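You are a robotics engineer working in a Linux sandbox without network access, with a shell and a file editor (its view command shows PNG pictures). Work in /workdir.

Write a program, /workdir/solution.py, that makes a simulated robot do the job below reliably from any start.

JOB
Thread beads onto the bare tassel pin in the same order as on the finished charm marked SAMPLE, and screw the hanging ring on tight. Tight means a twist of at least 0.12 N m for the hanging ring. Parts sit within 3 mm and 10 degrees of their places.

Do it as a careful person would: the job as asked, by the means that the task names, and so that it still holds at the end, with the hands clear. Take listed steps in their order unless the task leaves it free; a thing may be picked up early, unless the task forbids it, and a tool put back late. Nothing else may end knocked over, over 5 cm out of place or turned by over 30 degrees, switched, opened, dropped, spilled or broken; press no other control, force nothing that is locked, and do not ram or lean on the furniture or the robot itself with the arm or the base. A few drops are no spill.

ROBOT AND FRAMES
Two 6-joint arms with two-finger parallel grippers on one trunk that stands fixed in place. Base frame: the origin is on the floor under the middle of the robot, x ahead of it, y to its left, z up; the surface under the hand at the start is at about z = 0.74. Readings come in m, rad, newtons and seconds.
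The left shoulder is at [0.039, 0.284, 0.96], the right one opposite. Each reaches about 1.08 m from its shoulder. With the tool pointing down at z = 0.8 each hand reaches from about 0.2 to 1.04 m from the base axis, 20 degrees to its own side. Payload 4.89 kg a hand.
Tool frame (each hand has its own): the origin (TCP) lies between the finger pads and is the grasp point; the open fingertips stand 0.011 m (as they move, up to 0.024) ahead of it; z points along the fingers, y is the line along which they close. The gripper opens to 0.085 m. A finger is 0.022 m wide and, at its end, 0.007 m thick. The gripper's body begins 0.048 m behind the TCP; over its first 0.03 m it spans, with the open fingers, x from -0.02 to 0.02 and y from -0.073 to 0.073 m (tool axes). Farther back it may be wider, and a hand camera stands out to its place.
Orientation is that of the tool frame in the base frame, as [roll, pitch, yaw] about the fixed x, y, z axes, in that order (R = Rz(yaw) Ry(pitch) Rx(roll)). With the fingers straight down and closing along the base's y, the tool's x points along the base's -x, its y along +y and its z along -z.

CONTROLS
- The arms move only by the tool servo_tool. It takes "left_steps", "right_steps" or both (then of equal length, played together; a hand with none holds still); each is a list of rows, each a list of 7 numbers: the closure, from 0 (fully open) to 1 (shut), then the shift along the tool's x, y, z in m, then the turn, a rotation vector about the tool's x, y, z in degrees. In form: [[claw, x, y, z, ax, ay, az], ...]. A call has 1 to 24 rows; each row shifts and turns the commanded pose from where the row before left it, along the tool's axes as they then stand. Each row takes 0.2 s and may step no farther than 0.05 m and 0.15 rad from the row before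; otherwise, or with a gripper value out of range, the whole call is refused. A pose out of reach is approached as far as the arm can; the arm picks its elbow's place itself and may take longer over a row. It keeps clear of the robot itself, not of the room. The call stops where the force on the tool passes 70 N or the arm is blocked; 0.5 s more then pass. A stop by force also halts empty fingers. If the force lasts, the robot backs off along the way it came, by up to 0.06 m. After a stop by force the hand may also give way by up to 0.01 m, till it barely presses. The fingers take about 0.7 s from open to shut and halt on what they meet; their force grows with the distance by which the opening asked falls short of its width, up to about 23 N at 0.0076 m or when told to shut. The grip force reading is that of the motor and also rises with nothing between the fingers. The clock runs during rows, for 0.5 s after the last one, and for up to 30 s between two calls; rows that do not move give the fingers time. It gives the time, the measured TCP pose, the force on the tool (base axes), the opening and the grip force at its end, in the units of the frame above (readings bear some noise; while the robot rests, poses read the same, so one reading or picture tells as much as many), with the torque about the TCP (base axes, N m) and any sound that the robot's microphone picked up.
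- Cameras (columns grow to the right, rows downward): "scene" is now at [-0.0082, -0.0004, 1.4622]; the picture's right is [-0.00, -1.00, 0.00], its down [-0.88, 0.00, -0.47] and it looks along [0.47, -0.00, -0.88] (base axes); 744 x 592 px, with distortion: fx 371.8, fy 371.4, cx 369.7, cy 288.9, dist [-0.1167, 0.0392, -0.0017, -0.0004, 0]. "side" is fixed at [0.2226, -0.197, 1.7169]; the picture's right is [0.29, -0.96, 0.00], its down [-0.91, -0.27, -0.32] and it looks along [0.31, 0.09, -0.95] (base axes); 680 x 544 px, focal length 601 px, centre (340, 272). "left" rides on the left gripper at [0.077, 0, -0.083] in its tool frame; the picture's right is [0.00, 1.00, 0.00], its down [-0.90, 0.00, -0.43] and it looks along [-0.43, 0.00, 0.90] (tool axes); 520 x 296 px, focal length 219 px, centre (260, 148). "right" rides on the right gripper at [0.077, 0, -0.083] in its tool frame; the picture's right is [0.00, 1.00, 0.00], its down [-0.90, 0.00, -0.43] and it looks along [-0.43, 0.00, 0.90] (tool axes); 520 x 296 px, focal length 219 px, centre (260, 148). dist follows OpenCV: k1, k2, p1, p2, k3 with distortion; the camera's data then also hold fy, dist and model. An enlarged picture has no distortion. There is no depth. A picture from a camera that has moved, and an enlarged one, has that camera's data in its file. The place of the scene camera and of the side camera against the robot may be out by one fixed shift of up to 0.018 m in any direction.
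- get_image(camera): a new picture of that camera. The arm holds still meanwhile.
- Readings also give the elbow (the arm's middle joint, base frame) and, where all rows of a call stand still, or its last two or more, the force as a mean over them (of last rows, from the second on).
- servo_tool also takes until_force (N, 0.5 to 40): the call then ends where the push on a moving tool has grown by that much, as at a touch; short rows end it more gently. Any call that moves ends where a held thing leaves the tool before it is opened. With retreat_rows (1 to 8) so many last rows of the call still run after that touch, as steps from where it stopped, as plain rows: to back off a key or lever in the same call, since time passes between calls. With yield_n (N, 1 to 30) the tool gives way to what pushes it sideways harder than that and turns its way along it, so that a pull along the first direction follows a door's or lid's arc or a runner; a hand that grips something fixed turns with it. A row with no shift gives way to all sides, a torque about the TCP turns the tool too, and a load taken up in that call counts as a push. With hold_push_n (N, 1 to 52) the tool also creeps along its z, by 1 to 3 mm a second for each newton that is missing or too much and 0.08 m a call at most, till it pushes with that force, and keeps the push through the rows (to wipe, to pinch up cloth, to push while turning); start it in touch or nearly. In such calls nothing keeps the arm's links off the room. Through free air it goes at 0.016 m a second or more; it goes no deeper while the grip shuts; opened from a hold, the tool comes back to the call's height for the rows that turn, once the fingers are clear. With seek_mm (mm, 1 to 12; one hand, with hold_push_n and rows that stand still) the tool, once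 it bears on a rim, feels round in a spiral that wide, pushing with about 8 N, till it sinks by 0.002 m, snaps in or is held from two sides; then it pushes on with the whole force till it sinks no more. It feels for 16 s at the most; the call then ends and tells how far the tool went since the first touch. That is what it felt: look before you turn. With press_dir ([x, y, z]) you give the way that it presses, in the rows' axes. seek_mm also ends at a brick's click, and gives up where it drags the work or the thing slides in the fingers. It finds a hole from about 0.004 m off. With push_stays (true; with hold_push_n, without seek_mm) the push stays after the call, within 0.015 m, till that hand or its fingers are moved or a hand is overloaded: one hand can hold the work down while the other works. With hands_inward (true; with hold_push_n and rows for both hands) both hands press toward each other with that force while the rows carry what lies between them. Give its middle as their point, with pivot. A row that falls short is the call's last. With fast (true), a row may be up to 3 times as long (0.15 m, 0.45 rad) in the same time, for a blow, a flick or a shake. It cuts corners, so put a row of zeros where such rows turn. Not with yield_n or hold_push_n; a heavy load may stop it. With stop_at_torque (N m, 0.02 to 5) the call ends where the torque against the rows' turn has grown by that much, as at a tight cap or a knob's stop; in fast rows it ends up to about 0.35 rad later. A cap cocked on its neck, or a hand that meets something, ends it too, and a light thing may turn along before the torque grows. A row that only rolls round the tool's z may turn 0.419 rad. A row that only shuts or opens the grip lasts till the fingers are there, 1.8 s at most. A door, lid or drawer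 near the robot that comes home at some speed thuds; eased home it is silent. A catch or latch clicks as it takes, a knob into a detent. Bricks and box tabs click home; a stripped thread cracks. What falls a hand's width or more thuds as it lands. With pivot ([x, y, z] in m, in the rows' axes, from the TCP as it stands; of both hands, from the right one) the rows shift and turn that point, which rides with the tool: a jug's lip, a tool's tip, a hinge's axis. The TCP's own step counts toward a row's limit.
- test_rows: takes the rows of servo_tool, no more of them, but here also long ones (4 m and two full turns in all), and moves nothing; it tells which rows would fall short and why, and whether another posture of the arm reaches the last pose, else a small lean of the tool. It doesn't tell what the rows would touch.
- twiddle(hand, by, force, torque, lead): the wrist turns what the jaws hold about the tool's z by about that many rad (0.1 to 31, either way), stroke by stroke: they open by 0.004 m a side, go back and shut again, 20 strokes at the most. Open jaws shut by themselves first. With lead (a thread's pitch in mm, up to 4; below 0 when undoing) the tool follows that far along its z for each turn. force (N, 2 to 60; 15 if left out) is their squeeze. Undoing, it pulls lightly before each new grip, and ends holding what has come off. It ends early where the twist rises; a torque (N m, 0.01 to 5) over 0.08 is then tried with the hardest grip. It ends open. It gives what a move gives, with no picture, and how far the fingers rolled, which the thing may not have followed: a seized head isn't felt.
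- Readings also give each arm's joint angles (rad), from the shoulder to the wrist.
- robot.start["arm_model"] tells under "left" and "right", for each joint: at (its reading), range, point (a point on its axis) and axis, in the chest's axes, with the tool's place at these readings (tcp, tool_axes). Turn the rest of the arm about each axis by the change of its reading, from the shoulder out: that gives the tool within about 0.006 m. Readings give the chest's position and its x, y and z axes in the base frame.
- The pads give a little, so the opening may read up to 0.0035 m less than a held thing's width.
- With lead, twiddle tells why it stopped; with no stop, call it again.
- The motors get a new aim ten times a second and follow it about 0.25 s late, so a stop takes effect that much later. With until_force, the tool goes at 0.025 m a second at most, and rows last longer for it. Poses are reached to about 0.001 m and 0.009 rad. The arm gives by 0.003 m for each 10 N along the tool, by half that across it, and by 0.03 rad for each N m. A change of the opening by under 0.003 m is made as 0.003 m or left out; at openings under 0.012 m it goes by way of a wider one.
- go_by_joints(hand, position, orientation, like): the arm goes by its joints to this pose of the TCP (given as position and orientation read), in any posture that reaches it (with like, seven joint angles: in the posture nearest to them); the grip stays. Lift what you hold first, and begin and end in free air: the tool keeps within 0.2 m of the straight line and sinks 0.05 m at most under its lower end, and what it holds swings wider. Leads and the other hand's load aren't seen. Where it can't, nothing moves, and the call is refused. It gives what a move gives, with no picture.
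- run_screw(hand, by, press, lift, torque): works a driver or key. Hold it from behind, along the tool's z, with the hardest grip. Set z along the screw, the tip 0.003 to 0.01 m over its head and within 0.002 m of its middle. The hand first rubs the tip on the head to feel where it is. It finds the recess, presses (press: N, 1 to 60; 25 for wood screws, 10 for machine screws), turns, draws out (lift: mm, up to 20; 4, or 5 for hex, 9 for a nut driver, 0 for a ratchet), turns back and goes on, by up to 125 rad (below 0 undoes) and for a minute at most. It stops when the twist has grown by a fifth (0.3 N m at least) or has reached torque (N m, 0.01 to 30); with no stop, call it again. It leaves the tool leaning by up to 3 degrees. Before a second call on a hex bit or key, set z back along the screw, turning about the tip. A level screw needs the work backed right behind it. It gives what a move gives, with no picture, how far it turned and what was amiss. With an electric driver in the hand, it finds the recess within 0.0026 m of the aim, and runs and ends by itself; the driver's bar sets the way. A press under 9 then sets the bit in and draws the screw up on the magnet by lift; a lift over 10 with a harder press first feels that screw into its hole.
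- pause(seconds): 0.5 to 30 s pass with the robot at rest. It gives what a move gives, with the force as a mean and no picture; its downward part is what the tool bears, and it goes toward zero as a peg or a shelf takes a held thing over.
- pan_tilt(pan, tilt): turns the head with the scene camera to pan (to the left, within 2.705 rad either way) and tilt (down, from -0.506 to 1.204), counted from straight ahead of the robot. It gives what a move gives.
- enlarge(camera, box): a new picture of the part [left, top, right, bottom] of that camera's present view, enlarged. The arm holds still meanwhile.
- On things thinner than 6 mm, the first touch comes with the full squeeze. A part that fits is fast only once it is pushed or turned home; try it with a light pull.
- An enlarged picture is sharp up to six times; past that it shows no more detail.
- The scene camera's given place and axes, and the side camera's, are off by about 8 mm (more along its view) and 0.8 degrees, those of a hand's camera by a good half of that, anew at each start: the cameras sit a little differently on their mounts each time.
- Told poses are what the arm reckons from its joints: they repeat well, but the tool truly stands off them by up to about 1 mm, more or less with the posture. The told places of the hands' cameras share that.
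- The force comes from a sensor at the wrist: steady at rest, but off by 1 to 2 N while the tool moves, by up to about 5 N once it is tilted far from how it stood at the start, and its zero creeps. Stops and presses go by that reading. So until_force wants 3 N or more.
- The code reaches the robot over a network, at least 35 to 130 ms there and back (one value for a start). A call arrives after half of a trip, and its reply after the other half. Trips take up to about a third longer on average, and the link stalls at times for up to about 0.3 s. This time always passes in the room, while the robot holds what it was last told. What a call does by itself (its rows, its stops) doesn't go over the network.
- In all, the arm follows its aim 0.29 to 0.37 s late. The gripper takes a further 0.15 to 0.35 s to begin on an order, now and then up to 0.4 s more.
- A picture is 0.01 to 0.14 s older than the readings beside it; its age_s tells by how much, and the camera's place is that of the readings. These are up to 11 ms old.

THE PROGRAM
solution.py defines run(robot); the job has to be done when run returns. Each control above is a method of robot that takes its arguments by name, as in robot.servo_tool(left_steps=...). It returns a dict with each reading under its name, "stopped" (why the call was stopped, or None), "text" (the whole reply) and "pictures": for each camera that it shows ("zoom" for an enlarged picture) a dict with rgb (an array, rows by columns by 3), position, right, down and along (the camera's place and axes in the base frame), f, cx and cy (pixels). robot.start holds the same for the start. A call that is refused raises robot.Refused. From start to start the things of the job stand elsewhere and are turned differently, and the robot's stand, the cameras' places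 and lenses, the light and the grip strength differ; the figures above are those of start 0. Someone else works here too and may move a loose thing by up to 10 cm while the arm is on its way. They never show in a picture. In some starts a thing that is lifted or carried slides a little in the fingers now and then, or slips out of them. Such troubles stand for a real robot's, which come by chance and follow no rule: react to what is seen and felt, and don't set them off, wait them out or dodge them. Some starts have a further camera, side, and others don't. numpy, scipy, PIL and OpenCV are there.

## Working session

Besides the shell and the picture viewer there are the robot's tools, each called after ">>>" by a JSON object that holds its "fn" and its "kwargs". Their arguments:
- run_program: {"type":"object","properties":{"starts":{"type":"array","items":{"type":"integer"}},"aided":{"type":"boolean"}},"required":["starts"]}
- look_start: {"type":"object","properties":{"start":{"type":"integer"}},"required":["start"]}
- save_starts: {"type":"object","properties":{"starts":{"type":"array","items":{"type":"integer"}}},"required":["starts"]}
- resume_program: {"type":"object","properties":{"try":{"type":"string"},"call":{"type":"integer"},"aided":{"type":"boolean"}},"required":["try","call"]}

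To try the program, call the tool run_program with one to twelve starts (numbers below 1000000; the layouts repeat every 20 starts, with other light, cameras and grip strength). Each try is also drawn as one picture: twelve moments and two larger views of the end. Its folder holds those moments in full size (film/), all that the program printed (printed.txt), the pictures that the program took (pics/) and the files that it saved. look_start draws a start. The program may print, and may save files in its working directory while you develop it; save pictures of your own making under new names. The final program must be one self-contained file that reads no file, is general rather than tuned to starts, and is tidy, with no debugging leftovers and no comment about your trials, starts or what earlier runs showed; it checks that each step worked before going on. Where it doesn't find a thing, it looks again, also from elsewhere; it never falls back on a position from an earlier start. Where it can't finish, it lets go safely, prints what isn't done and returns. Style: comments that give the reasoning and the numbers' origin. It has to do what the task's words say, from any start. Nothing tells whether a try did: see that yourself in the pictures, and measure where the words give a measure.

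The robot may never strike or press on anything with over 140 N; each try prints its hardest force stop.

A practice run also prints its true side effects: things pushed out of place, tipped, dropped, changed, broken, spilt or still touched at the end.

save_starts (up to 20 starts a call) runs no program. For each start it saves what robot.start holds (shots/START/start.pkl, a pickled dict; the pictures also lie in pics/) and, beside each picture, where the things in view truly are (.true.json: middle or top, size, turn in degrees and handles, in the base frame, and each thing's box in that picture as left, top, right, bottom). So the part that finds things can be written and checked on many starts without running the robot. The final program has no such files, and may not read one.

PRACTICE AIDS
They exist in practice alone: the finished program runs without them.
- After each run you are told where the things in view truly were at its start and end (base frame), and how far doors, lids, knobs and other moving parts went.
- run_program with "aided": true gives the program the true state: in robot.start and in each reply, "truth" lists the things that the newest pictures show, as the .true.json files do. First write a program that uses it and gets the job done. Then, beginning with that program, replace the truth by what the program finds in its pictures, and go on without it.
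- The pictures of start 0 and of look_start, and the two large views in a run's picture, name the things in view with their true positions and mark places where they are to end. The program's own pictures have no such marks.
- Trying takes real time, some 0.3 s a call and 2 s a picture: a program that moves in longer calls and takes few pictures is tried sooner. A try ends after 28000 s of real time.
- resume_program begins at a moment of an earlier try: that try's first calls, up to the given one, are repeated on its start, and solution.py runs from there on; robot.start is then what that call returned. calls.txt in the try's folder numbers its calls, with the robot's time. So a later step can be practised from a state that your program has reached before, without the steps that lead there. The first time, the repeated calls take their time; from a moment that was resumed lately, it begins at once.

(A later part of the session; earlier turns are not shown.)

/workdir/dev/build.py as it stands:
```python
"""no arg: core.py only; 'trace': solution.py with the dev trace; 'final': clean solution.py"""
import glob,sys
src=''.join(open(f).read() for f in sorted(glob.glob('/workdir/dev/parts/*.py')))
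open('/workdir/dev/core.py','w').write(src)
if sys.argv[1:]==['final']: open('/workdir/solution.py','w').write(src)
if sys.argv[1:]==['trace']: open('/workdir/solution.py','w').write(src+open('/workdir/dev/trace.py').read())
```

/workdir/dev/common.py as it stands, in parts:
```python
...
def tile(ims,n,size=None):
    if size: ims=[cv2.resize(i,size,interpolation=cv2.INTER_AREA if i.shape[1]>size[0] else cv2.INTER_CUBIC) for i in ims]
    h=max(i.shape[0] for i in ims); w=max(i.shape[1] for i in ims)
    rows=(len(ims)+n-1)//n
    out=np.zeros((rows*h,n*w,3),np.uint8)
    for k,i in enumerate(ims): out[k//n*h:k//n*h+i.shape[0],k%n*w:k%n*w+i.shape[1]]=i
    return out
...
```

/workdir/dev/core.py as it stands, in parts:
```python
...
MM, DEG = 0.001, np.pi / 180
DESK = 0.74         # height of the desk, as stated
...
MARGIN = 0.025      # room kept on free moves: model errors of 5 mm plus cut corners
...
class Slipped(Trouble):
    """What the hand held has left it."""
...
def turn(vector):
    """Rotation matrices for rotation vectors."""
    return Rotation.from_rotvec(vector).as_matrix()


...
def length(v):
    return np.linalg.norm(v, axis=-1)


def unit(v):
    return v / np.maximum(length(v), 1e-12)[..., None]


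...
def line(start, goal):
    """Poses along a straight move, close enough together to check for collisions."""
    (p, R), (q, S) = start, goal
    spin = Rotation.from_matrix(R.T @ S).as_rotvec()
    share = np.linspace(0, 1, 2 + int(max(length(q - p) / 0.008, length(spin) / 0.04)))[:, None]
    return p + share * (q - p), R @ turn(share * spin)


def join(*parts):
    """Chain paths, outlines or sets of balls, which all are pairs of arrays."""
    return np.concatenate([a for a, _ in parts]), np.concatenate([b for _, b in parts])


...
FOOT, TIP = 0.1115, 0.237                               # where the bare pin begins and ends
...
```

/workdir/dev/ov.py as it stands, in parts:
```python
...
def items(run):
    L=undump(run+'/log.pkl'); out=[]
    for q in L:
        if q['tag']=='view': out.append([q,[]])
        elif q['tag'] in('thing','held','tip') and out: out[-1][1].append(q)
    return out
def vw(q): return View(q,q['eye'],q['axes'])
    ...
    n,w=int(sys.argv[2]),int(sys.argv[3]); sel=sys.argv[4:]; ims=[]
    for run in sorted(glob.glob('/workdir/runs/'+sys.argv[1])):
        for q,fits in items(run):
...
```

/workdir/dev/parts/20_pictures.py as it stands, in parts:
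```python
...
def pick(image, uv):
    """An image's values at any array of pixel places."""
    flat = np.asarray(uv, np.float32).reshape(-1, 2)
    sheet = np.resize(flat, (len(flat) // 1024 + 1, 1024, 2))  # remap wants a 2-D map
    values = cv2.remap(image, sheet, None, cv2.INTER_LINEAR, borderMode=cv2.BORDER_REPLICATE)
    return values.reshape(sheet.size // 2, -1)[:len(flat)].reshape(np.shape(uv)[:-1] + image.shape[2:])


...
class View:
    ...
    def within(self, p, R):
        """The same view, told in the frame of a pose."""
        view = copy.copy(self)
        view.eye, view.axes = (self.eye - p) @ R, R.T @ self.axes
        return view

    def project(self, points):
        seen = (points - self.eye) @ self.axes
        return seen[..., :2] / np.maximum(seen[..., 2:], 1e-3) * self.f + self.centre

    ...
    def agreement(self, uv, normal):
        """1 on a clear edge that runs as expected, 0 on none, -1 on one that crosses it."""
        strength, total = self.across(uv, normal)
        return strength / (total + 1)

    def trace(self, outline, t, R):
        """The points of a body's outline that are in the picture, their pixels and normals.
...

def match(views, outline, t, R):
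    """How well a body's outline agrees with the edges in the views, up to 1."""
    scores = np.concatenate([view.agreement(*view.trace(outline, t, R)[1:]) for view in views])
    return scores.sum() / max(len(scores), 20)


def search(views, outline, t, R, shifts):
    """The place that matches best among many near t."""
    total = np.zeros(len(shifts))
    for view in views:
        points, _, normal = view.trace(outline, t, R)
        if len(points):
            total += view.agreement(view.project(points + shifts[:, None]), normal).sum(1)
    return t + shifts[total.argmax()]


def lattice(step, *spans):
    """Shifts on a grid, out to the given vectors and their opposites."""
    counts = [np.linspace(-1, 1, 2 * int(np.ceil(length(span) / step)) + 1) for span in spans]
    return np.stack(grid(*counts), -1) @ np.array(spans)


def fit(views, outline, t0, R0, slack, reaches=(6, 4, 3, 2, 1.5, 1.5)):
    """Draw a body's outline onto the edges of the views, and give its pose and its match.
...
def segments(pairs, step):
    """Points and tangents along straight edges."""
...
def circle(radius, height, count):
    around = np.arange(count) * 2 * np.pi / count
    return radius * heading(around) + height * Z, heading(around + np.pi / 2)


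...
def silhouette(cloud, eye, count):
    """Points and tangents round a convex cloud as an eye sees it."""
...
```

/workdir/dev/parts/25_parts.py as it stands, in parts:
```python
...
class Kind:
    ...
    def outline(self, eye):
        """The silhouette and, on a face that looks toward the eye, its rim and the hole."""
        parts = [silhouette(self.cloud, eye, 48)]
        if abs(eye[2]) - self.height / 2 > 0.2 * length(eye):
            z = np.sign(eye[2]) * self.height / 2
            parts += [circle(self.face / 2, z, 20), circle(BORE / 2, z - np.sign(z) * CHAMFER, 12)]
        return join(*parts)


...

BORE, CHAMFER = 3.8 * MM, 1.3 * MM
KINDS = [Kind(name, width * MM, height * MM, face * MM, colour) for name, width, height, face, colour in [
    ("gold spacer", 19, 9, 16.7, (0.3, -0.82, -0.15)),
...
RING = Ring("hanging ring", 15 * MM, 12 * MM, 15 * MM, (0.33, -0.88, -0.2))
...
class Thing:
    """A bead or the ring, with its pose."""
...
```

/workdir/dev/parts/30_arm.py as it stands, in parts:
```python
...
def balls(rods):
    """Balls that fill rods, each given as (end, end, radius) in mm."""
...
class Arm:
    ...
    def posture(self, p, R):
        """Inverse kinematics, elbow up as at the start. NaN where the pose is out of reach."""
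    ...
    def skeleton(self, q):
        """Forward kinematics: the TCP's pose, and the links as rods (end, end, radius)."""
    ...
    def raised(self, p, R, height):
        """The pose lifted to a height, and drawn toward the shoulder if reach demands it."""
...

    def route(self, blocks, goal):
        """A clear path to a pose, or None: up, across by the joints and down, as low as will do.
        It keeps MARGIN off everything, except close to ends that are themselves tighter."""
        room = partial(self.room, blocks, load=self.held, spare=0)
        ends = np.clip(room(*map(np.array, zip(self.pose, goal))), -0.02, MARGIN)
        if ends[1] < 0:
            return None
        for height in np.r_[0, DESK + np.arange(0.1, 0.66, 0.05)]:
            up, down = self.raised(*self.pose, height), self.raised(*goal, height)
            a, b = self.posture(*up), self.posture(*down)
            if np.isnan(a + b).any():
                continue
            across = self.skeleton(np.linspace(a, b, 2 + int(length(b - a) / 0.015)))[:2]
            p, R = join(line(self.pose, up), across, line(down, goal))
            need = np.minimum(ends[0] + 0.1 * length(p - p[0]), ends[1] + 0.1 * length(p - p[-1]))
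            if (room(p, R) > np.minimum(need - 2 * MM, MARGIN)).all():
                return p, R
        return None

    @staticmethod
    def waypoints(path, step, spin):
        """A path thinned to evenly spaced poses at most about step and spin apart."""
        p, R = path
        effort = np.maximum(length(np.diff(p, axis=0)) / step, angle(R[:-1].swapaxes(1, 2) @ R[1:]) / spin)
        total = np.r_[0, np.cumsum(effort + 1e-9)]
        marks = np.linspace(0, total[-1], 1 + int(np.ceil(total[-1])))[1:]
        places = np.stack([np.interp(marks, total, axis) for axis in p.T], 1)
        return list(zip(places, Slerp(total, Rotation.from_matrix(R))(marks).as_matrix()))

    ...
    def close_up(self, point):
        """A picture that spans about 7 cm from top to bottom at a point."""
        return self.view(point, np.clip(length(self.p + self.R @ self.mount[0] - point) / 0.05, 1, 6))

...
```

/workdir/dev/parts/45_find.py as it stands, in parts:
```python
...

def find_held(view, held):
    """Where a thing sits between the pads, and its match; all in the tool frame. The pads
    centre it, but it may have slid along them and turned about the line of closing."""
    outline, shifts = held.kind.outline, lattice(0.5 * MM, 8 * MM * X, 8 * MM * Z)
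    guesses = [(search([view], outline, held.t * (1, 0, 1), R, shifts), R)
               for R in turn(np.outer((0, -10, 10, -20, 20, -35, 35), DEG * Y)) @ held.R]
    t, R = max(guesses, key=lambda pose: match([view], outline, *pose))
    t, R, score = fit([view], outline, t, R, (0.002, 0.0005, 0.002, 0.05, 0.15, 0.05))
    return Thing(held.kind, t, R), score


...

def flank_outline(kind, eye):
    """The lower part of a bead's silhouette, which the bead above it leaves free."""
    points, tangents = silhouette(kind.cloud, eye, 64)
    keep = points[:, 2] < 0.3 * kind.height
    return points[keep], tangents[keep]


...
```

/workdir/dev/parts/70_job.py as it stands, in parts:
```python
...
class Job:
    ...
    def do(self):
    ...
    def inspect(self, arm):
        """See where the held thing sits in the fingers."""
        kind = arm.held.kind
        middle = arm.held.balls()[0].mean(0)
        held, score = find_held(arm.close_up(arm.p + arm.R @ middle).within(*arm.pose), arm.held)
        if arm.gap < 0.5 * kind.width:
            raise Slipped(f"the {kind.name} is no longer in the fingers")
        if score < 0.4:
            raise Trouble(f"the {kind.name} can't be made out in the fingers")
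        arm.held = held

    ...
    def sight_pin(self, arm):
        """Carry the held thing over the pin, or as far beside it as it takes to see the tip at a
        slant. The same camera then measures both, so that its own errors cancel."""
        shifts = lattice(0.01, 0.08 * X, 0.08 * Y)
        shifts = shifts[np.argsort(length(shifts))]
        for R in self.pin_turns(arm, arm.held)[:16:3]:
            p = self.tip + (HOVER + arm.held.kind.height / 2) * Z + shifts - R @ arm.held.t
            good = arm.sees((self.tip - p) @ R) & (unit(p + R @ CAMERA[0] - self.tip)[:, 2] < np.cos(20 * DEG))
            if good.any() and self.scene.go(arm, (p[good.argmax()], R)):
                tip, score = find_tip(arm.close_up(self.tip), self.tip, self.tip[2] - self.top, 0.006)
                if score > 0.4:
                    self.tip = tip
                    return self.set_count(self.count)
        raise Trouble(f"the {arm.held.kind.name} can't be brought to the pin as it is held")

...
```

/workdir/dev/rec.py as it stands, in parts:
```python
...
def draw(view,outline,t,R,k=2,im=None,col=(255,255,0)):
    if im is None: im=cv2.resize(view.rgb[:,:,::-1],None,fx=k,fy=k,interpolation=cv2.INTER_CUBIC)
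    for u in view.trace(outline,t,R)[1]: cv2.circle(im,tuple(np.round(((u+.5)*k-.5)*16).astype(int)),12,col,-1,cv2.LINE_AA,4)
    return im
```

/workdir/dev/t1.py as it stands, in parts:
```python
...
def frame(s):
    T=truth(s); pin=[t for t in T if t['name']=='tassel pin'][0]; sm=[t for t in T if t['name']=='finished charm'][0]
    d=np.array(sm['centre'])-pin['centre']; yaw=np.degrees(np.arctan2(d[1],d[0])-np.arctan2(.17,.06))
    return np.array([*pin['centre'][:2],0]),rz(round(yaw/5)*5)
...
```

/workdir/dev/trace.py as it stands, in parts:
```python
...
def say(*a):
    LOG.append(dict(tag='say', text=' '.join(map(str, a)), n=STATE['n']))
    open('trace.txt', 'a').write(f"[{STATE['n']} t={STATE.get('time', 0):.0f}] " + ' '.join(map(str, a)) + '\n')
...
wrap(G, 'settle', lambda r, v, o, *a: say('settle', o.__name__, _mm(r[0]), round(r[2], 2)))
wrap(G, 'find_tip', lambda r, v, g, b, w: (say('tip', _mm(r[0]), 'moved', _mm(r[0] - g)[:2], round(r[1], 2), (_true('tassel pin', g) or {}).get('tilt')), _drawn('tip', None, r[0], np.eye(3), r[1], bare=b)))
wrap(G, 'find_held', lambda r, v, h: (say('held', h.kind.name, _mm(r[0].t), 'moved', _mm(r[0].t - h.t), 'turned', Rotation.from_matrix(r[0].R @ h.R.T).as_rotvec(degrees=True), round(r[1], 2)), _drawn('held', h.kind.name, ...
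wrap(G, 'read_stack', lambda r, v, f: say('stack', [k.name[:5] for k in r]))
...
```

View /workdir/dev/v.png

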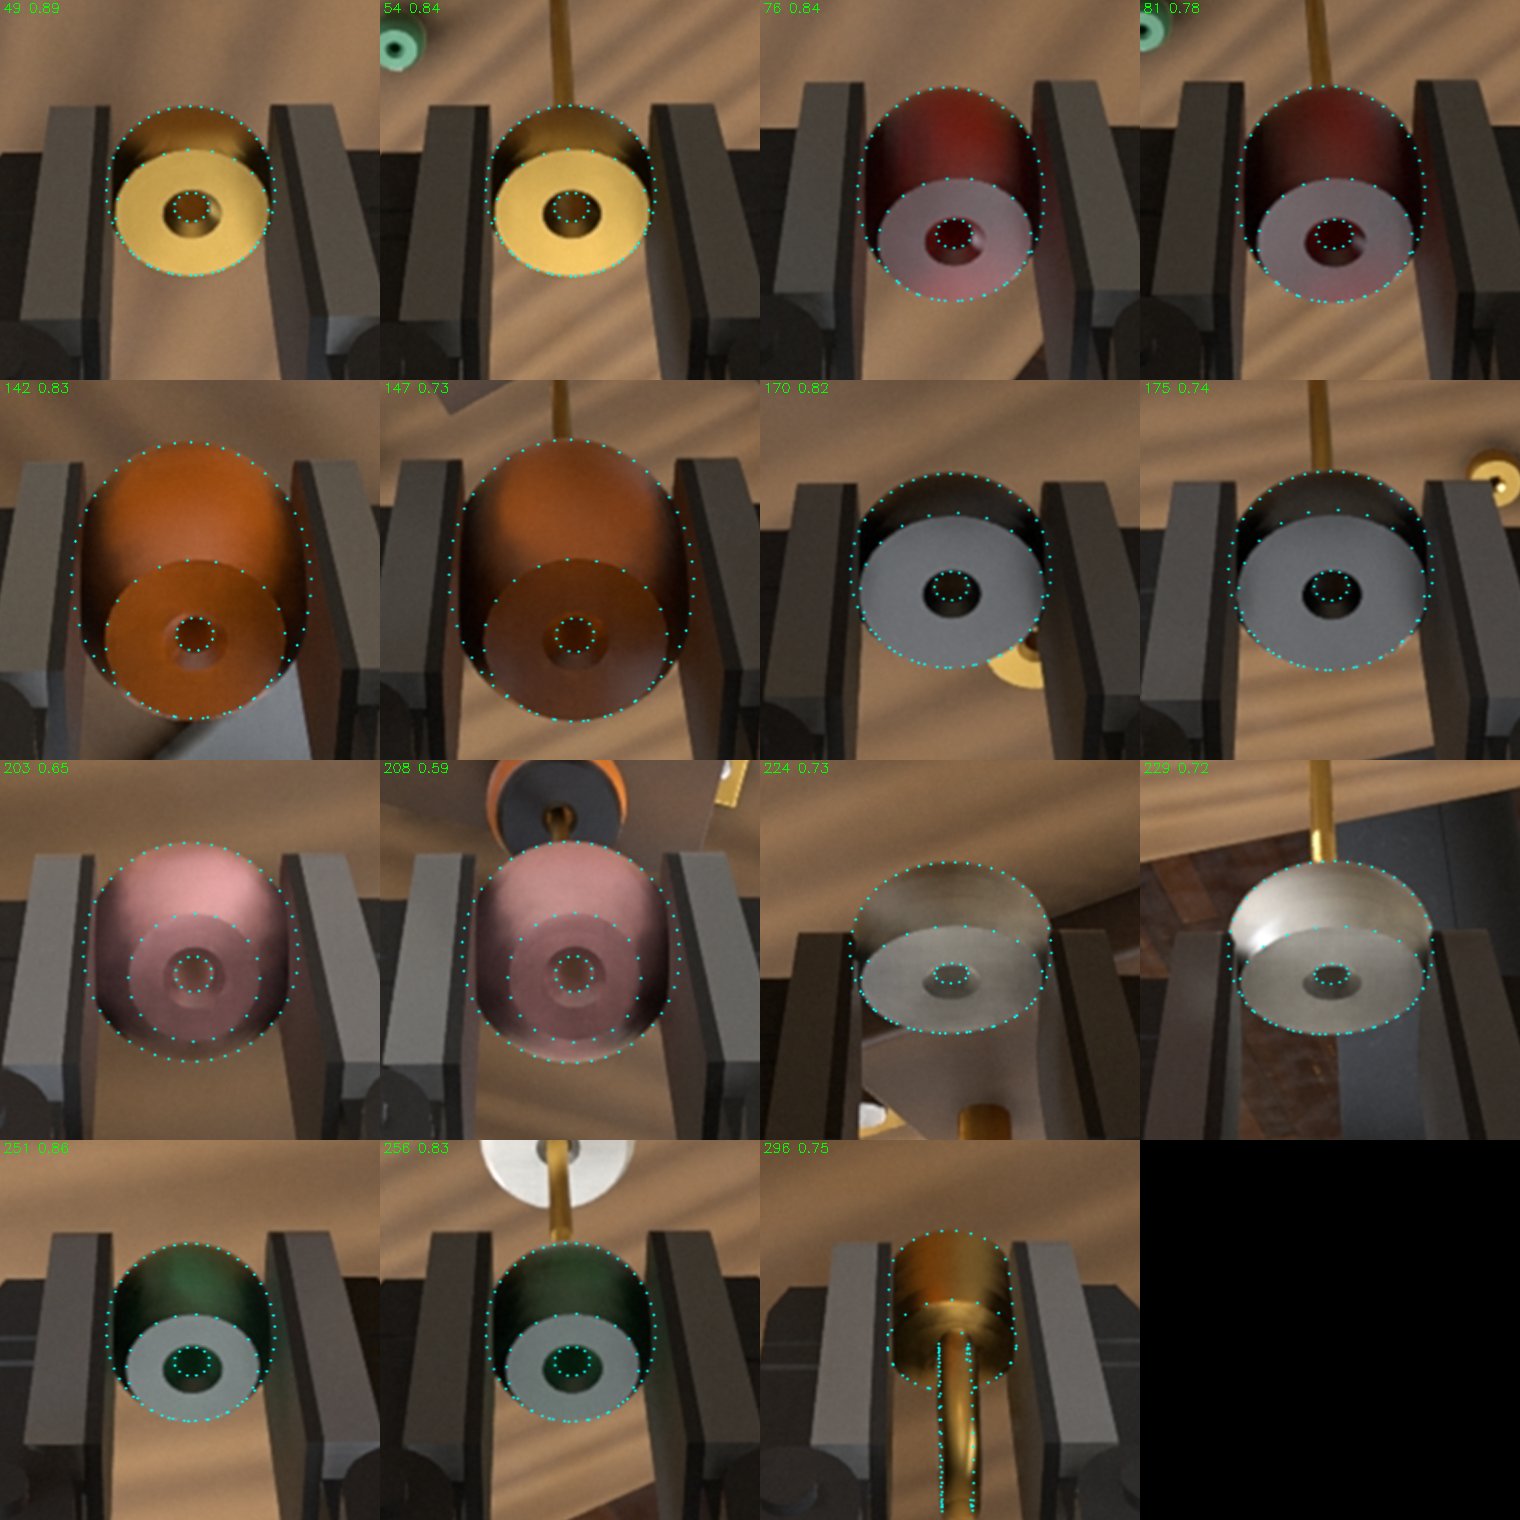

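```bash
cd /workdir; python - <<'E'
p='dev/parts/20_pictures.py'; s=open(p).read()
a=s.index("def search("); b=s.index("def lattice(")
s=s[:a]+'''def matches(views, outline, t, R, shifts):
    """The same for many places near t at once."""
    scores = []
    for view in views:
        points, _, normal = view.trace(outline, t, R)
        scores.append(view.agreement(view.project(points + shifts[:, None]), normal))
    scores = np.concatenate(scores, 1)
    return scores.sum(1) / max(scores.shape[1], 20)


def search(views, outline, t, R, shifts):
    """The place that matches best among many near t."""
    return t + shifts[matches(views, outline, t, R, shifts).argmax()]


'''+s[b:]
a=s.index("def match("); b=s.index("def matches(")
s=s[:a]+s[b:]
s=s.replace('''    """The same for many places near t at once."""''','''    """How well a body's outline agrees with the edges in the views, up to 1, for each shift."""''')
s=s.replace("def search(",'''def match(views, outline, t, R):
    return matches(views, outline, t, R, np.zeros((1, 3)))[0]


def search(''')
s=s.replace("    return values.reshape(sheet.size // 2, -1)","    return values.reshape(sheet.size // 2, -1)")
open(p,'w').write(s)

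p='dev/parts/30_arm.py'; s=open(p).read()
a=s.index("    def route(self"); b=s.index("    @staticmethod\n    def waypoints")
s=s[:a]+'''    def route(self, blocks, goal):
        """A clear path to a pose, or None: up, across by the joints and down, as low as will do.
        It keeps MARGIN off everything, except close to ends that are themselves tighter. Along
        a wall the elbow may stay that tight, so high paths are also tried with no more room."""
        room = partial(self.room, blocks, load=self.held, spare=0)
        ends = np.clip(room(*map(np.array, zip(self.pose, goal))), -0.02, MARGIN)
        if ends[1] < 0:
            return None
        heights = np.r_[0, DESK + np.arange(0.1, 0.66, 0.05)]
        for height, gain in [(height, 0.15) for height in heights] + [(height, 0) for height in heights[6:]]:
            up, down = self.raised(*self.pose, height), self.raised(*goal, height)
            a, b = self.posture(*up), self.posture(*down)
            if np.isnan(a + b).any():
                continue
            across = self.skeleton(np.linspace(a, b, 2 + int(length(b - a) / 0.015)))[:2]
            p, R = join(line(self.pose, up), across, line(down, goal))
            need = (ends + gain * length((p[:, None] - p[[0, -1]])[..., :2])).min(1)
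            if (room(p, R) > np.minimum(need - 2 * MM, MARGIN)).all():
                return p, R
        return None

'''+s[b:]
open(p,'w').write(s)

p='dev/parts/25_parts.py'; s=open(p).read()
s=s.replace('''        """The silhouette and, on a face that looks toward the eye, its rim and the hole."""''','''        """The silhouette and, on a face that looks toward the eye, its rim and the hole's."""''')
s=s.replace("circle(BORE / 2, z - np.sign(z) * CHAMFER, 12)]","circle(MOUTH / 2, z, 14)]")
s=s.replace("BORE, CHAMFER = 3.8 * MM, 1.3 * MM\n","MOUTH = 6.6 * MM    # a bead's hole is 4 mm wide and opens out to this\n")
open(p,'w').write(s)

p='dev/parts/45_find.py'; s=open(p).read()
a=s.index("def find_held"); b=s.index("def flank_outline")
s=s[:a]+'''def find_held(view, held, gap):
    """Where a thing sits between the pads, and its match; all in the tool frame. The pads
    centre it, but it may have slid along them and turned about the line of closing."""
    def outline(eye):
        points, tangents = held.kind.outline(eye)
        keep = np.abs(points @ held.R[1]) < gap / 2 - 0.8 * MM     # the pads hide its sides
        return points[keep], tangents[keep]

    shifts = lattice(0.5 * MM, 8 * MM * X, 8 * MM * Z)
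    guesses = [(search([view], outline, held.t * (1, 0, 1), R, shifts), R)
               for R in turn(np.outer((0, -10, 10, -20, 20, -35, 35), DEG * Y)) @ held.R]
    t, R = max(guesses, key=lambda pose: match([view], outline, *pose))
    t, R, score = fit([view], outline, t, R, (0.002, 0.0005, 0.002, 0.05, 0.15, 0.05))
    return Thing(held.kind, t, R), score


def rod_outline(low, high, eye):
    """Both sides of the 3 mm pin, between two heights counted from its tip."""
    side = 1.5 * MM * unit(np.cross(Z, eye))
    return segments([(sign * side + low * Z, sign * side + high * Z) for sign in (-1, 1)], 0.6 * MM)


def pin_outline(bare, eye):
    """The top of the pin: so much bare rod, which ends in a cone 3 mm long."""
    cone = np.vstack([circle(0.6 * MM, 0, 16)[0], circle(1.5 * MM, -3 * MM, 16)[0]])
    points, tangents = silhouette(cone, eye, 24)
    keep = points[:, :2] @ unit(eye[:2]) < 0.3 * MM     # the near side lies against the rod
    return join((points[keep], tangents[keep]), rod_outline(-min(bare, 0.012), -3 * MM, eye))


def find_tip(view, guess, bare, within):
    """The pin's tip near a guess, and its match. Its height is known, its lean is not. Brass on
    wood makes a faint cone, so it also counts that the rod's sides go no farther."""
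    outline, upright = partial(pin_outline, bare), np.eye(3)
    shifts = lattice(1.5 * length(guess - view.eye) / view.f, within * X, within * Y)
    beyond = matches([view], partial(rod_outline, 0, 0.007), guess, upright, shifts)
    worth = matches([view], outline, guess, upright, shifts) - 0.7 * np.maximum(beyond, 0)
    t = guess + shifts[np.argmax(worth - 0.25 * (length(shifts) / within) ** 2)]
    t, _, score = fit([view], outline, t, upright, (0.0005, 0.0005, 1e-5, 0.02, 0.02, 1e-5), (2, 1.5, 1.5))
    return t, score


'''+s[b:]
open(p,'w').write(s)

p='dev/parts/70_job.py'; s=open(p).read()
s=s.replace("find_tip(arm.close_up(self.tip), self.tip,","find_tip(arm.view(self.tip, 5), self.tip,")
s=s.replace('''        middle = arm.held.balls()[0].mean(0)
        held, score = find_held(arm.close_up(arm.p + arm.R @ middle).within(*arm.pose), arm.held)
        if arm.gap < 0.5 * kind.width:
            raise Slipped(f"the {kind.name} is no longer in the fingers")
''','''        if arm.gap < 0.5 * kind.width:
            raise Slipped(f"the {kind.name} is no longer in the fingers")
        view = arm.view(arm.p + arm.R @ arm.held.balls()[0].mean(0), 2 if kind is RING else 3)
        held, score = find_held(view.within(*arm.pose), arm.held, arm.gap)
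''')
open(p,'w').write(s)
p='dev/trace.py'; s=open(p).read()
s=s.replace("lambda r, v, h: (say('held'","lambda r, v, h, g: (say('held'")
open(p,'w').write(s)
E
python dev/build.py trace; cd dev; cat > t_tip.py <<'E'
from ov import *
rng=np.random.default_rng(0); ims=[]; E=[]
for run in sorted(glob.glob('/workdir/runs/'+sys.argv[1])):
    out=[]
    for q,fits in items(run):
        for f in fits:
            if f['tag']=='tip':
                v=vw(q); T=[t for t in q['truth'] if t['name']=='tassel pin']
                if not T: continue
                c=np.array(T[0]['centre']); c[2]=DESK+TIP; R_=[find_tip(v,c+np.r_[rng.uniform(-.0025,.0025,2),0],f['bare'],.006) for _ in range(4)]
                e=np.array([(t-c)[:2]*1000 for t,s in R_]); u=unit((v.eye-c)[:2]); e=e@np.array([u,[-u[1],u[0]]]).T
                out.append(f"{q['n']}:{e[0].round(1)}{'!' if np.ptp(e,axis=0).max()>1 else ''}{R_[0][1]:.2f}")
                if length(v.eye-c)<.25: E.append(np.r_[e[0],np.ptp(e,axis=0).max(),R_[0][1]])
                if np.ptp(e,axis=0).max()>1 or np.abs(e).max()>2.2 or R_[0][1]<.45:
                    im=None
                    for t,s in R_: im=draw(v,partial(pin_outline,f['bare']),t,np.eye(3),1,im)
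                    ims.append(cv2.getRectSubPix(im,(220,220),tuple(v.project(c).tolist()))); cv2.putText(ims[-1],f"{run[-2:]} {q['n']}",(3,12),0,.45,(0,255,0))
    if len(sys.argv)>2: print(run[-3:],' '.join(out))
E=np.array(E); print(len(E),len(ims),E.mean(0).round(2),E.std(0).round(2),E.min(0).round(2),E.max(0).round(2))
if ims: cv2.imwrite('v.png',tile(ims[:28],7))
E
python t_tip.py 015* v;  python t_id.py | grep -v "yaw err" | head -12 | cut -c1-200
```

```text
rt1 20:[ 1.  -0.7]0.87 52:[-0.1  0.5]!0.61 59:[-0.2  0.5]0.69 79:[0.2 0.6]!0.58 86:[-0.1  0.5]0.65 93:[-0.1  0.7]0.68 123:[ 0.1 -0.1]0.79 145:[0.2 0.7]0.65 152:[-0.   0.5]0.69 173:[0.8 0.6]!0.73 206:[0.7 0. ]0.73 227:[1.6 0.6]0.72 254:[0.6 0.3]0.63 274:[0.3 0.7]0.67
13 3 [0.32 0.47 0.54 0.68] [0.5  0.24 0.63 0.05] [-0.16 -0.06  0.07  0.58] [1.65 0.72 1.95 0.79]Traceback (most recent call last):
  File "/workdir/dev/t_id.py", line 5, in <module>
    k=kind_of(t); c=np.array(t['centre']); core.DBG.clear()
                                           ^^^^^^^^
AttributeError: module 'core' has no attribute 'DBG'. Did you mean: 'DEG'?
```

>>> {"fn": "run_program", "kwargs": {"starts": [0,2,3,4,7,8,12,18], "aided": true}}

```text
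start 0: the program ran to its end; ended at 487 s after 362 calls; force stops 0; side effects: none; picture: runs/016_start0/film.png
truly, at the start (base frame, m): gold spacer bead middle [0.332, 0.024, 0.744], turned 106.0 degrees; red barrel bead middle [0.232, -0.222, 0.749], turned 159.0 degrees; long amber bead middle [0.344, -0.104, 0.755], turned -123.0 degrees; black disc bead middle [0.294, -0.096, 0.744], turned 155.0 degrees; rose quartz bead middle [0.243, -0.102, 0.75], turned -45.0 degrees; white disc bead middle [0.557, -0.137, 0.744], turned -44.0 degrees; green jade bead middle [0.432, 0.132, 0.747], turned -100.0 degrees; gold spacer bead middle [0.49, -0.181, 0.744], turned -105.0 degrees; hanging ring middle [0.322, -0.162, 0.757], turned 96.0 degrees; finished charm middle [0.498, 0.06, 0.885], turned -90.0 degrees; tassel pin middle [0.438, -0.11, 0.871], turned -90.0 degrees; purple amethyst bead middle [0.396, -0.365, 0.756], turned 90.0 degrees; bead board middle [0.398, -0.305, 0.743], turned -90.0 degrees; rubber band tin middle [0.473, 0.29, 0.761], turned -93.0 degrees; blue barrel bead middle [0.334, -0.302, 0.755], turned 90.0 degrees; paper clip box middle [0.378, 0.29, 0.76], turned -86.0 degrees
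truly, at the end (base frame, m): gold spacer bead middle [0.438, -0.11, 0.965], turned 94.0 degrees; red barrel bead middle [0.438, -0.11, 0.87], turned 53.0 degrees; long amber bead middle [0.439, -0.11, 0.894], turned -118.0 degrees; black disc bead middle [0.439, -0.11, 0.913], turned 151.0 degrees; rose quartz bead middle [0.438, -0.11, 0.928], turned -67.0 degrees; white disc bead middle [0.438, -0.11, 0.942], turned -53.0 degrees; green jade bead middle [0.438, -0.11, 0.954], turned -173.0 degrees; gold spacer bead middle [0.438, -0.109, 0.856], turned -79.0 degrees; hanging ring middle [0.438, -0.11, 0.987], turned 48.0 degrees
The sample, from the bottom: gold spacer, red barrel, long amber, black disc, rose quartz, white disc, green jade, gold spacer
Trying again: the green jade is no longer where it was.
The ring was turned 4.1 times.
Done.
calls 362 pics 129 real 624 sim 487

start 2: the program ran to its end; ended at 502 s after 475 calls; force stops 0; side effects: none; picture: runs/016_start2/film.png
truly, at the start (base frame, m): gold spacer bead middle [0.625, 0.035, 0.744], turned -53.0 degrees; red barrel bead middle [0.436, -0.201, 0.749], turned -178.0 degrees; long amber bead middle [0.766, -0.349, 0.755], turned -77.0 degrees; black disc bead middle [0.485, -0.369, 0.744], turned -38.0 degrees; rose quartz bead middle [0.592, -0.144, 0.756], turned 175.0 degrees; white disc bead middle [0.707, -0.426, 0.744], turned 124.0 degrees; green jade bead middle [0.453, 0.104, 0.747], turned -121.0 degrees; gold spacer bead middle [0.547, -0.02, 0.744], turned -1.0 degrees; hanging ring middle [0.472, -0.087, 0.757], turned 2.0 degrees; finished charm middle [0.698, 0.11, 0.885], turned -90.0 degrees; paper clip box middle [0.578, 0.34, 0.76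], turned -86.0 degrees; staple box middle [0.483, 0.34, 0.759], turned -95.0 degrees; tassel pin middle [0.638, -0.06, 0.871], turned -90.0 degrees; rubber band tin middle [0.673, 0.34, 0.761], turned -93.0 degrees; purple amethyst bead middle [0.625, -0.292, 0.756], turned 87.0 degrees; blue barrel bead middle [0.566, -0.226, 0.755], turned 87.0 degrees
truly, at the end (base frame, m): gold spacer bead middle [0.625, 0.035, 0.744], turned -53.0 degrees; red barrel bead middle [0.638, -0.06, 0.87], turned -174.0 degrees; long amber bead middle [0.638, -0.059, 0.894], turned -50.0 degrees; black disc bead middle [0.638, -0.06, 0.913], turned -11.0 degrees; rose quartz bead middle [0.639, -0.06, 0.928], turned -143.0 degrees; white disc bead middle [0.638, -0.06, 0.942], turned 177.0 degrees; green jade bead middle [0.638, -0.06, 0.954], turned -140.0 degrees; gold spacer bead middle [0.638, -0.06, 0.856], turned -4.0 degrees; hanging ring middle [0.472, -0.087, 0.757], turned 2.0 degrees
The sample, from the bottom: gold spacer, red barrel, long amber, black disc, rose quartz, white disc, green jade, gold spacer
Trying again: the gold spacer is no longer where it was.
Trying again: the gold spacer is no longer where it was.
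Trying again: the gold spacer is no longer where it was.
Trying again: the gold spacer is no longer where it was.
Trying again: the gold spacer is no longer where it was.
Trying again: the gold spacer is no longer where it was.
Trying again: the rose quartz is no longer where it was.
Trying again: the rose quartz would not line up with the pin.
Trying again: the gold spacer is no longer where it was.
Trying again: the gold spacer is no longer where it was.
Trying again: the gold spacer is no longer where it was.
Trying again: the gold spacer is no longer where it was.
Trying again: the gold spacer is no longer where it was.
Trying again: the gold spacer is no longer where it was.
Trying again: the gold spacer is no longer where it was.
Stopped: the gold spacer is no longer where it was.
Not done: threading the gold spacer bead; screwing the ring tight.
calls 475 pics 221 real 516 sim 502

start 3: the program ran to its end; ended at 253 s after 279 calls; force stops 0; side effects: none; picture: runs/016_start3/film.png
truly, at the start (base frame, m): gold spacer bead middle [0.966, -0.012, 0.744], turned -39.0 degrees; red barrel bead middle [0.813, 0.05, 0.749], turned -55.0 degrees; long amber bead middle [0.723, 0.246, 0.755], turned -135.0 degrees; black disc bead middle [1.034, 0.236, 0.75], turned 146.0 degrees; rose quartz bead middle [0.766, 0.146, 0.75], turned 53.0 degrees; white disc bead middle [0.664, 0.356, 0.744], turned -162.0 degrees; green jade bead middle [0.717, 0.31, 0.747], turned 119.0 degrees; gold spacer bead middle [0.654, 0.274, 0.744], turned 55.0 degrees; hanging ring middle [0.871, 0.085, 0.757], turned -14.0 degrees; finished charm middle [0.734, 0.465, 0.885], turned -45.0 degrees; staple box middle [0.419, 0.476, 0.759], turned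 -50.0 degrees; paper clip box middle [0.486, 0.543, 0.76], turned -41.0 degrees; rubber band tin middle [0.554, 0.61, 0.761], turned -48.0 degrees; blank card box middle [0.327, 0.568, 0.76], turned -42.0 degrees; mini stapler middle [0.395, 0.635, 0.763], turned -51.0 degrees; tassel pin middle [0.812, 0.303, 0.871], turned -45.0 degrees
truly, at the end (base frame, m): gold spacer bead middle [0.812, 0.303, 0.856], turned 53.0 degrees; red barrel bead middle [0.811, 0.302, 0.87], turned -72.0 degrees; long amber bead middle [0.812, 0.302, 0.894], turned -106.0 degrees; black disc bead middle [1.034, 0.236, 0.75], turned 146.0 degrees; rose quartz bead middle [0.766, 0.146, 0.75], turned 53.0 degrees; white disc bead middle [0.664, 0.356, 0.744], turned -162.0 degrees; green jade bead middle [0.717, 0.31, 0.747], turned 119.0 degrees; gold spacer bead middle [0.654, 0.274, 0.744], turned 55.0 degrees; hanging ring middle [0.871, 0.085, 0.757], turned -14.0 degrees
The sample, from the bottom: gold spacer, red barrel, long amber, black disc, rose quartz, white disc, green jade, gold spacer
Trying again: the gold spacer can't be brought to the pin as it is held.
Trying again: the black disc can't be reached.
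Trying again: the black disc can't be reached.
Trying again: the black disc can't be reached.
Trying again: the black disc can't be reached.
Trying again: the black disc can't be reached.
Trying again: the black disc can't be reached.
Trying again: the black disc can't be reached.
Stopped: the black disc can't be reached.
Not done: threading the black disc bead; threading the rose quartz bead; threading the white disc bead; threading the green jade bead; threading the gold spacer bead; screwing the ring tight.
calls 279 pics 166 real 283 sim 253

start 4: the program ran to its end; ended at 490 s after 338 calls; force stops 0; side effects: none; picture: runs/016_start4/film.png
truly, at the start (base frame, m): gold spacer bead middle [0.64, -0.245, 0.75], turned 11.0 degrees; red barrel bead middle [0.525, -0.399, 0.749], turned -15.0 degrees; long amber bead middle [0.625, 0.024, 0.755], turned -156.0 degrees; black disc bead middle [0.698, -0.16, 0.748], turned 92.0 degrees; rose quartz bead middle [0.765, -0.162, 0.75], turned -173.0 degrees; white disc bead middle [0.497, -0.274, 0.748], turned -87.0 degrees; green jade bead middle [0.487, -0.008, 0.747], turned -179.0 degrees; gold spacer bead middle [0.742, -0.04, 0.744], turned -9.0 degrees; hanging ring middle [0.538, 0.112, 0.757], turned 65.0 degrees; blue barrel bead middle [0.534, -0.256, 0.755], turned 92.0 degrees; purple amethyst bead middle [0.598, -0.317, 0.756], turned 92.0 degrees; bead board middle [0.598, -0.256, 0.743], turned -88.0 degrees; tassel pin middle [0.688, -0.06, 0.871], turned -90.0 degrees; finished charm middle [0.748, 0.11, 0.885], turned -90.0 degrees; staple box middle [0.533, 0.34, 0.759], turned -95.0 degrees; paper clip box middle [0.628, 0.34, 0.76], turned -86.0 degrees
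truly, at the end (base frame, m): gold spacer bead middle [0.688, -0.06, 0.856], turned 15.0 degrees; red barrel bead middle [0.688, -0.06, 0.87], turned 91.0 degrees; long amber bead middle [0.688, -0.061, 0.894], turned -177.0 degrees; black disc bead middle [0.688, -0.06, 0.913], turned 96.0 degrees; rose quartz bead middle [0.688, -0.06, 0.928], turned -163.0 degrees; white disc bead middle [0.688, -0.06, 0.942], turned 166.0 degrees; green jade bead middle [0.688, -0.061, 0.954], turned 171.0 degrees; gold spacer bead middle [0.688, -0.061, 0.965], turned -23.0 degrees; hanging ring middle [0.688, -0.06, 0.987], turned 13.0 degrees
The sample, from the bottom: gold spacer, red barrel, long amber, black disc, rose quartz, white disc, green jade, gold spacer
Trying again: the gold spacer is no longer where it was.
Trying again: no steady grip was found for the black disc.
The ring was turned 4.0 times.
Done.
calls 338 pics 113 real 654 sim 490

start 7: the program ran to its end; ended at 560 s after 496 calls; force stops 0; side effects: none; picture: runs/016_start7/film.png
truly, at the start (base frame, m): gold spacer bead middle [0.619, 0.001, 0.744], turned -43.0 degrees; red barrel bead middle [0.678, -0.145, 0.75], turned -174.0 degrees; long amber bead middle [0.806, -0.174, 0.755], turned 20.0 degrees; black disc bead middle [0.652, 0.05, 0.744], turned -10.0 degrees; rose quartz bead middle [0.629, -0.245, 0.756], turned -123.0 degrees; white disc bead middle [0.601, -0.174, 0.75], turned -29.0 degrees; green jade bead middle [0.556, 0.114, 0.747], turned 135.0 degrees; gold spacer bead middle [0.538, 0.008, 0.744], turned -145.0 degrees; hanging ring middle [0.609, -0.093, 0.757], turned 149.0 degrees; purple amethyst bead middle [0.609, -0.315, 0.756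], turned 88.0 degrees; finished charm middle [0.748, 0.11, 0.885], turned -90.0 degrees; blue barrel bead middle [0.549, -0.25, 0.755], turned 88.0 degrees; bead board middle [0.613, -0.254, 0.743], turned -92.0 degrees; tassel pin middle [0.688, -0.06, 0.871], turned -90.0 degrees; staple box middle [0.533, 0.34, 0.759], turned -95.0 degrees; paper clip box middle [0.628, 0.34, 0.76], turned -86.0 degrees
truly, at the end (base frame, m): gold spacer bead middle [0.688, -0.06, 0.965], turned -43.0 degrees; red barrel bead middle [0.689, -0.059, 0.87], turned -130.0 degrees; long amber bead middle [0.688, -0.059, 0.894], turned 29.0 degrees; black disc bead middle [0.688, -0.06, 0.913], turned -23.0 degrees; rose quartz bead middle [0.688, -0.059, 0.927], turned -107.0 degrees; white disc bead middle [0.688, -0.06, 0.942], turned -25.0 degrees; green jade bead middle [0.688, -0.059, 0.953], turned 115.0 degrees; gold spacer bead middle [0.688, -0.06, 0.856], turned -151.0 degrees; hanging ring middle [0.577, -0.068, 0.746], turned 28.0 degrees
The sample, from the bottom: gold spacer, red barrel, long amber, black disc, rose quartz, white disc, green jade, gold spacer
Trying again: the gold spacer is no longer where it was.
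Trying again: the hanging ring would not line up with the pin.
Trying again: the hanging ring is no longer where it was.
Trying again: the hanging ring can't be brought to the pin as it is held.
Trying again: the hanging ring is no longer where it was.
Trying again: the fingers missed the hanging ring.
Trying again: the hanging ring is no longer where it was.
Trying again: the hanging ring is no longer where it was.
Stopped: the hanging ring is no longer where it was.
Not done: screwing the ring tight.
calls 496 pics 213 real 533 sim 560

start 8: the program ran to its end; ended at 273 s after 309 calls; force stops 0; side effects: none; picture: runs/016_start8/film.png
truly, at the start (base frame, m): gold spacer bead middle [0.597, -0.058, 0.744], turned -10.0 degrees; red barrel bead middle [0.649, -0.17, 0.749], turned -48.0 degrees; long amber bead middle [0.456, 0.004, 0.752], turned -91.0 degrees; black disc bead middle [0.524, -0.189, 0.75], turned -35.0 degrees; rose quartz bead middle [0.422, -0.391, 0.75], turned -4.0 degrees; white disc bead middle [0.575, -0.382, 0.744], turned -23.0 degrees; green jade bead middle [0.353, 0.103, 0.747], turned -14.0 degrees; gold spacer bead middle [0.573, -0.01, 0.744], turned 145.0 degrees; hanging ring middle [0.42, 0.038, 0.757], turned 13.0 degrees; finished charm middle [0.548, 0.11, 0.885], turned -90.0 degrees; rubber band tin middle [0.523, 0.34, 0.761], turned -93.0 degrees; tassel pin middle [0.488, -0.06, 0.871], turned -90.0 degrees; purple amethyst bead middle [0.439, -0.299, 0.756], turned 89.0 degrees; paper clip box middle [0.428, 0.34, 0.76], turned -86.0 degrees; bead board middle [0.443, -0.239, 0.743], turned -91.0 degrees; blue barrel bead middle [0.379, -0.235, 0.755], turned 89.0 degrees
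truly, at the end (base frame, m): gold spacer bead middle [0.597, -0.058, 0.744], turned -10.0 degrees; red barrel bead middle [0.487, -0.06, 0.87], turned -13.0 degrees; long amber bead middle [0.456, 0.004, 0.752], turned -91.0 degrees; black disc bead middle [0.524, -0.189, 0.75], turned -35.0 degrees; rose quartz bead middle [0.422, -0.391, 0.75], turned -4.0 degrees; white disc bead middle [0.575, -0.382, 0.744], turned -23.0 degrees; green jade bead middle [0.353, 0.103, 0.747], turned -14.0 degrees; gold spacer bead middle [0.488, -0.06, 0.856], turned 164.0 degrees; hanging ring middle [0.42, 0.038, 0.757], turned 13.0 degrees
The sample, from the bottom: gold spacer, red barrel, long amber, black disc, rose quartz, white disc, green jade, gold spacer
Trying again: the long amber can't be reached.
Trying again: the long amber can't be reached.
Trying again: the long amber can't be reached.
Trying again: the long amber can't be reached.
Trying again: the long amber can't be reached.
Trying again: the long amber can't be reached.
Trying again: the long amber can't be reached.
Stopped: the long amber can't be reached.
Not done: threading the long amber bead; threading the black disc bead; threading the rose quartz bead; threading the white disc bead; threading the green jade bead; threading the gold spacer bead; screwing the ring tight.
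calls 309 pics 182 real 292 sim 273

start 12: the program ran to its end; ended at 239 s after 272 calls; force stops 0; side effects: none; picture: runs/016_start12/film.png
truly, at the start (base frame, m): gold spacer bead middle [0.777, 0.187, 0.744], turned 37.0 degrees; red barrel bead middle [0.707, 0.39, 0.749], turned -79.0 degrees; long amber bead middle [0.93, -0.07, 0.755], turned 124.0 degrees; black disc bead middle [0.952, 0.331, 0.744], turned -97.0 degrees; rose quartz bead middle [0.87, 0.388, 0.75], turned 52.0 degrees; white disc bead middle [0.76, 0.131, 0.744], turned -94.0 degrees; green jade bead middle [0.836, 0.221, 0.747], turned 52.0 degrees; gold spacer bead middle [0.588, 0.263, 0.744], turned -142.0 degrees; hanging ring middle [0.609, 0.325, 0.757], turned -25.0 degrees; finished charm middle [0.734, 0.465, 0.885], turned -45.0 degrees; staple box middle [0.419, 0.476, 0.759], turned -50.0 degrees; paper clip box middle [0.486, 0.543, 0.76], turned -41.0 degrees; rubber band tin middle [0.554, 0.61, 0.761], turned -48.0 degrees; mini stapler middle [0.395, 0.635, 0.763], turned -51.0 degrees; blank card box middle [0.327, 0.568, 0.76], turned -42.0 degrees; tassel pin middle [0.812, 0.303, 0.871], turned -45.0 degrees
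truly, at the end (base frame, m): gold spacer bead middle [0.812, 0.303, 0.856], turned 54.0 degrees; red barrel bead middle [0.812, 0.303, 0.87], turned -161.0 degrees; long amber bead middle [0.812, 0.303, 0.894], turned 41.0 degrees; black disc bead middle [0.952, 0.331, 0.744], turned -97.0 degrees; rose quartz bead middle [0.87, 0.388, 0.75], turned 52.0 degrees; white disc bead middle [0.76, 0.131, 0.744], turned -94.0 degrees; green jade bead middle [0.836, 0.221, 0.747], turned 52.0 degrees; gold spacer bead middle [0.588, 0.263, 0.744], turned -142.0 degrees; hanging ring middle [0.609, 0.325, 0.757], turned -25.0 degrees
The sample, from the bottom: gold spacer, red barrel, long amber, black disc, rose quartz, white disc, green jade, gold spacer
Trying again: the black disc can't be reached.
Trying again: the black disc can't be reached.
Trying again: the black disc can't be reached.
Trying again: the black disc can't be reached.
Trying again: the black disc can't be reached.
Trying again: the black disc can't be reached.
Trying again: the black disc can't be reached.
Stopped: the black disc can't be reached.
Not done: threading the black disc bead; threading the rose quartz bead; threading the white disc bead; threading the green jade bead; threading the gold spacer bead; screwing the ring tight.
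calls 272 pics 160 real 273 sim 239

start 18: the program ran to its end; ended at 747 s after 563 calls; force stops 0; side effects: none; picture: runs/016_start18/film.png
truly, at the start (base frame, m): gold spacer bead middle [0.452, 0.04, 0.744], turned 16.0 degrees; red barrel bead middle [0.459, -0.467, 0.749], turned -157.0 degrees; long amber bead middle [0.572, -0.243, 0.752], turned 96.0 degrees; black disc bead middle [0.35, 0.005, 0.744], turned 41.0 degrees; rose quartz bead middle [0.572, -0.107, 0.75], turned 55.0 degrees; white disc bead middle [0.695, -0.341, 0.744], turned -98.0 degrees; green jade bead middle [0.323, -0.202, 0.747], turned 127.0 degrees; gold spacer bead middle [0.351, -0.09, 0.744], turned 134.0 degrees; hanging ring middle [0.4, -0.067, 0.757], turned -11.0 degrees; finished charm middle [0.548, 0.06, 0.885], turned -90.0 degrees; purple amethyst bead middle [0.446, -0.366, 0.756], turned 90.0 degrees; tassel pin middle [0.488, -0.11, 0.871], turned -90.0 degrees; bead board middle [0.448, -0.305, 0.743], turned -90.0 degrees; blue barrel bead middle [0.384, -0.302, 0.755], turned 90.0 degrees
truly, at the end (base frame, m): gold spacer bead middle [0.488, -0.11, 0.965], turned 1.0 degrees; red barrel bead middle [0.488, -0.11, 0.87], turned -128.0 degrees; long amber bead middle [0.489, -0.11, 0.894], turned -112.0 degrees; black disc bead middle [0.489, -0.11, 0.913], turned 15.0 degrees; rose quartz bead middle [0.488, -0.11, 0.927], turned 67.0 degrees; white disc bead middle [0.488, -0.11, 0.942], turned -30.0 degrees; green jade bead middle [0.488, -0.111, 0.953], turned -173.0 degrees; gold spacer bead middle [0.489, -0.111, 0.856], turned 91.0 degrees; hanging ring middle [0.457, 0.092, 0.746], turned -43.0 degrees
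The sample, from the bottom: gold spacer, red barrel, long amber, black disc, rose quartz, white disc, green jade, gold spacer
Trying again: the red barrel is no longer where it was.
Trying again: the long amber can't be made out in the fingers.
The ring was turned 7.0 times.
Stopped: the ring does not get tight.
Not done: screwing the ring tight.
calls 563 pics 157 real 606 sim 747
```

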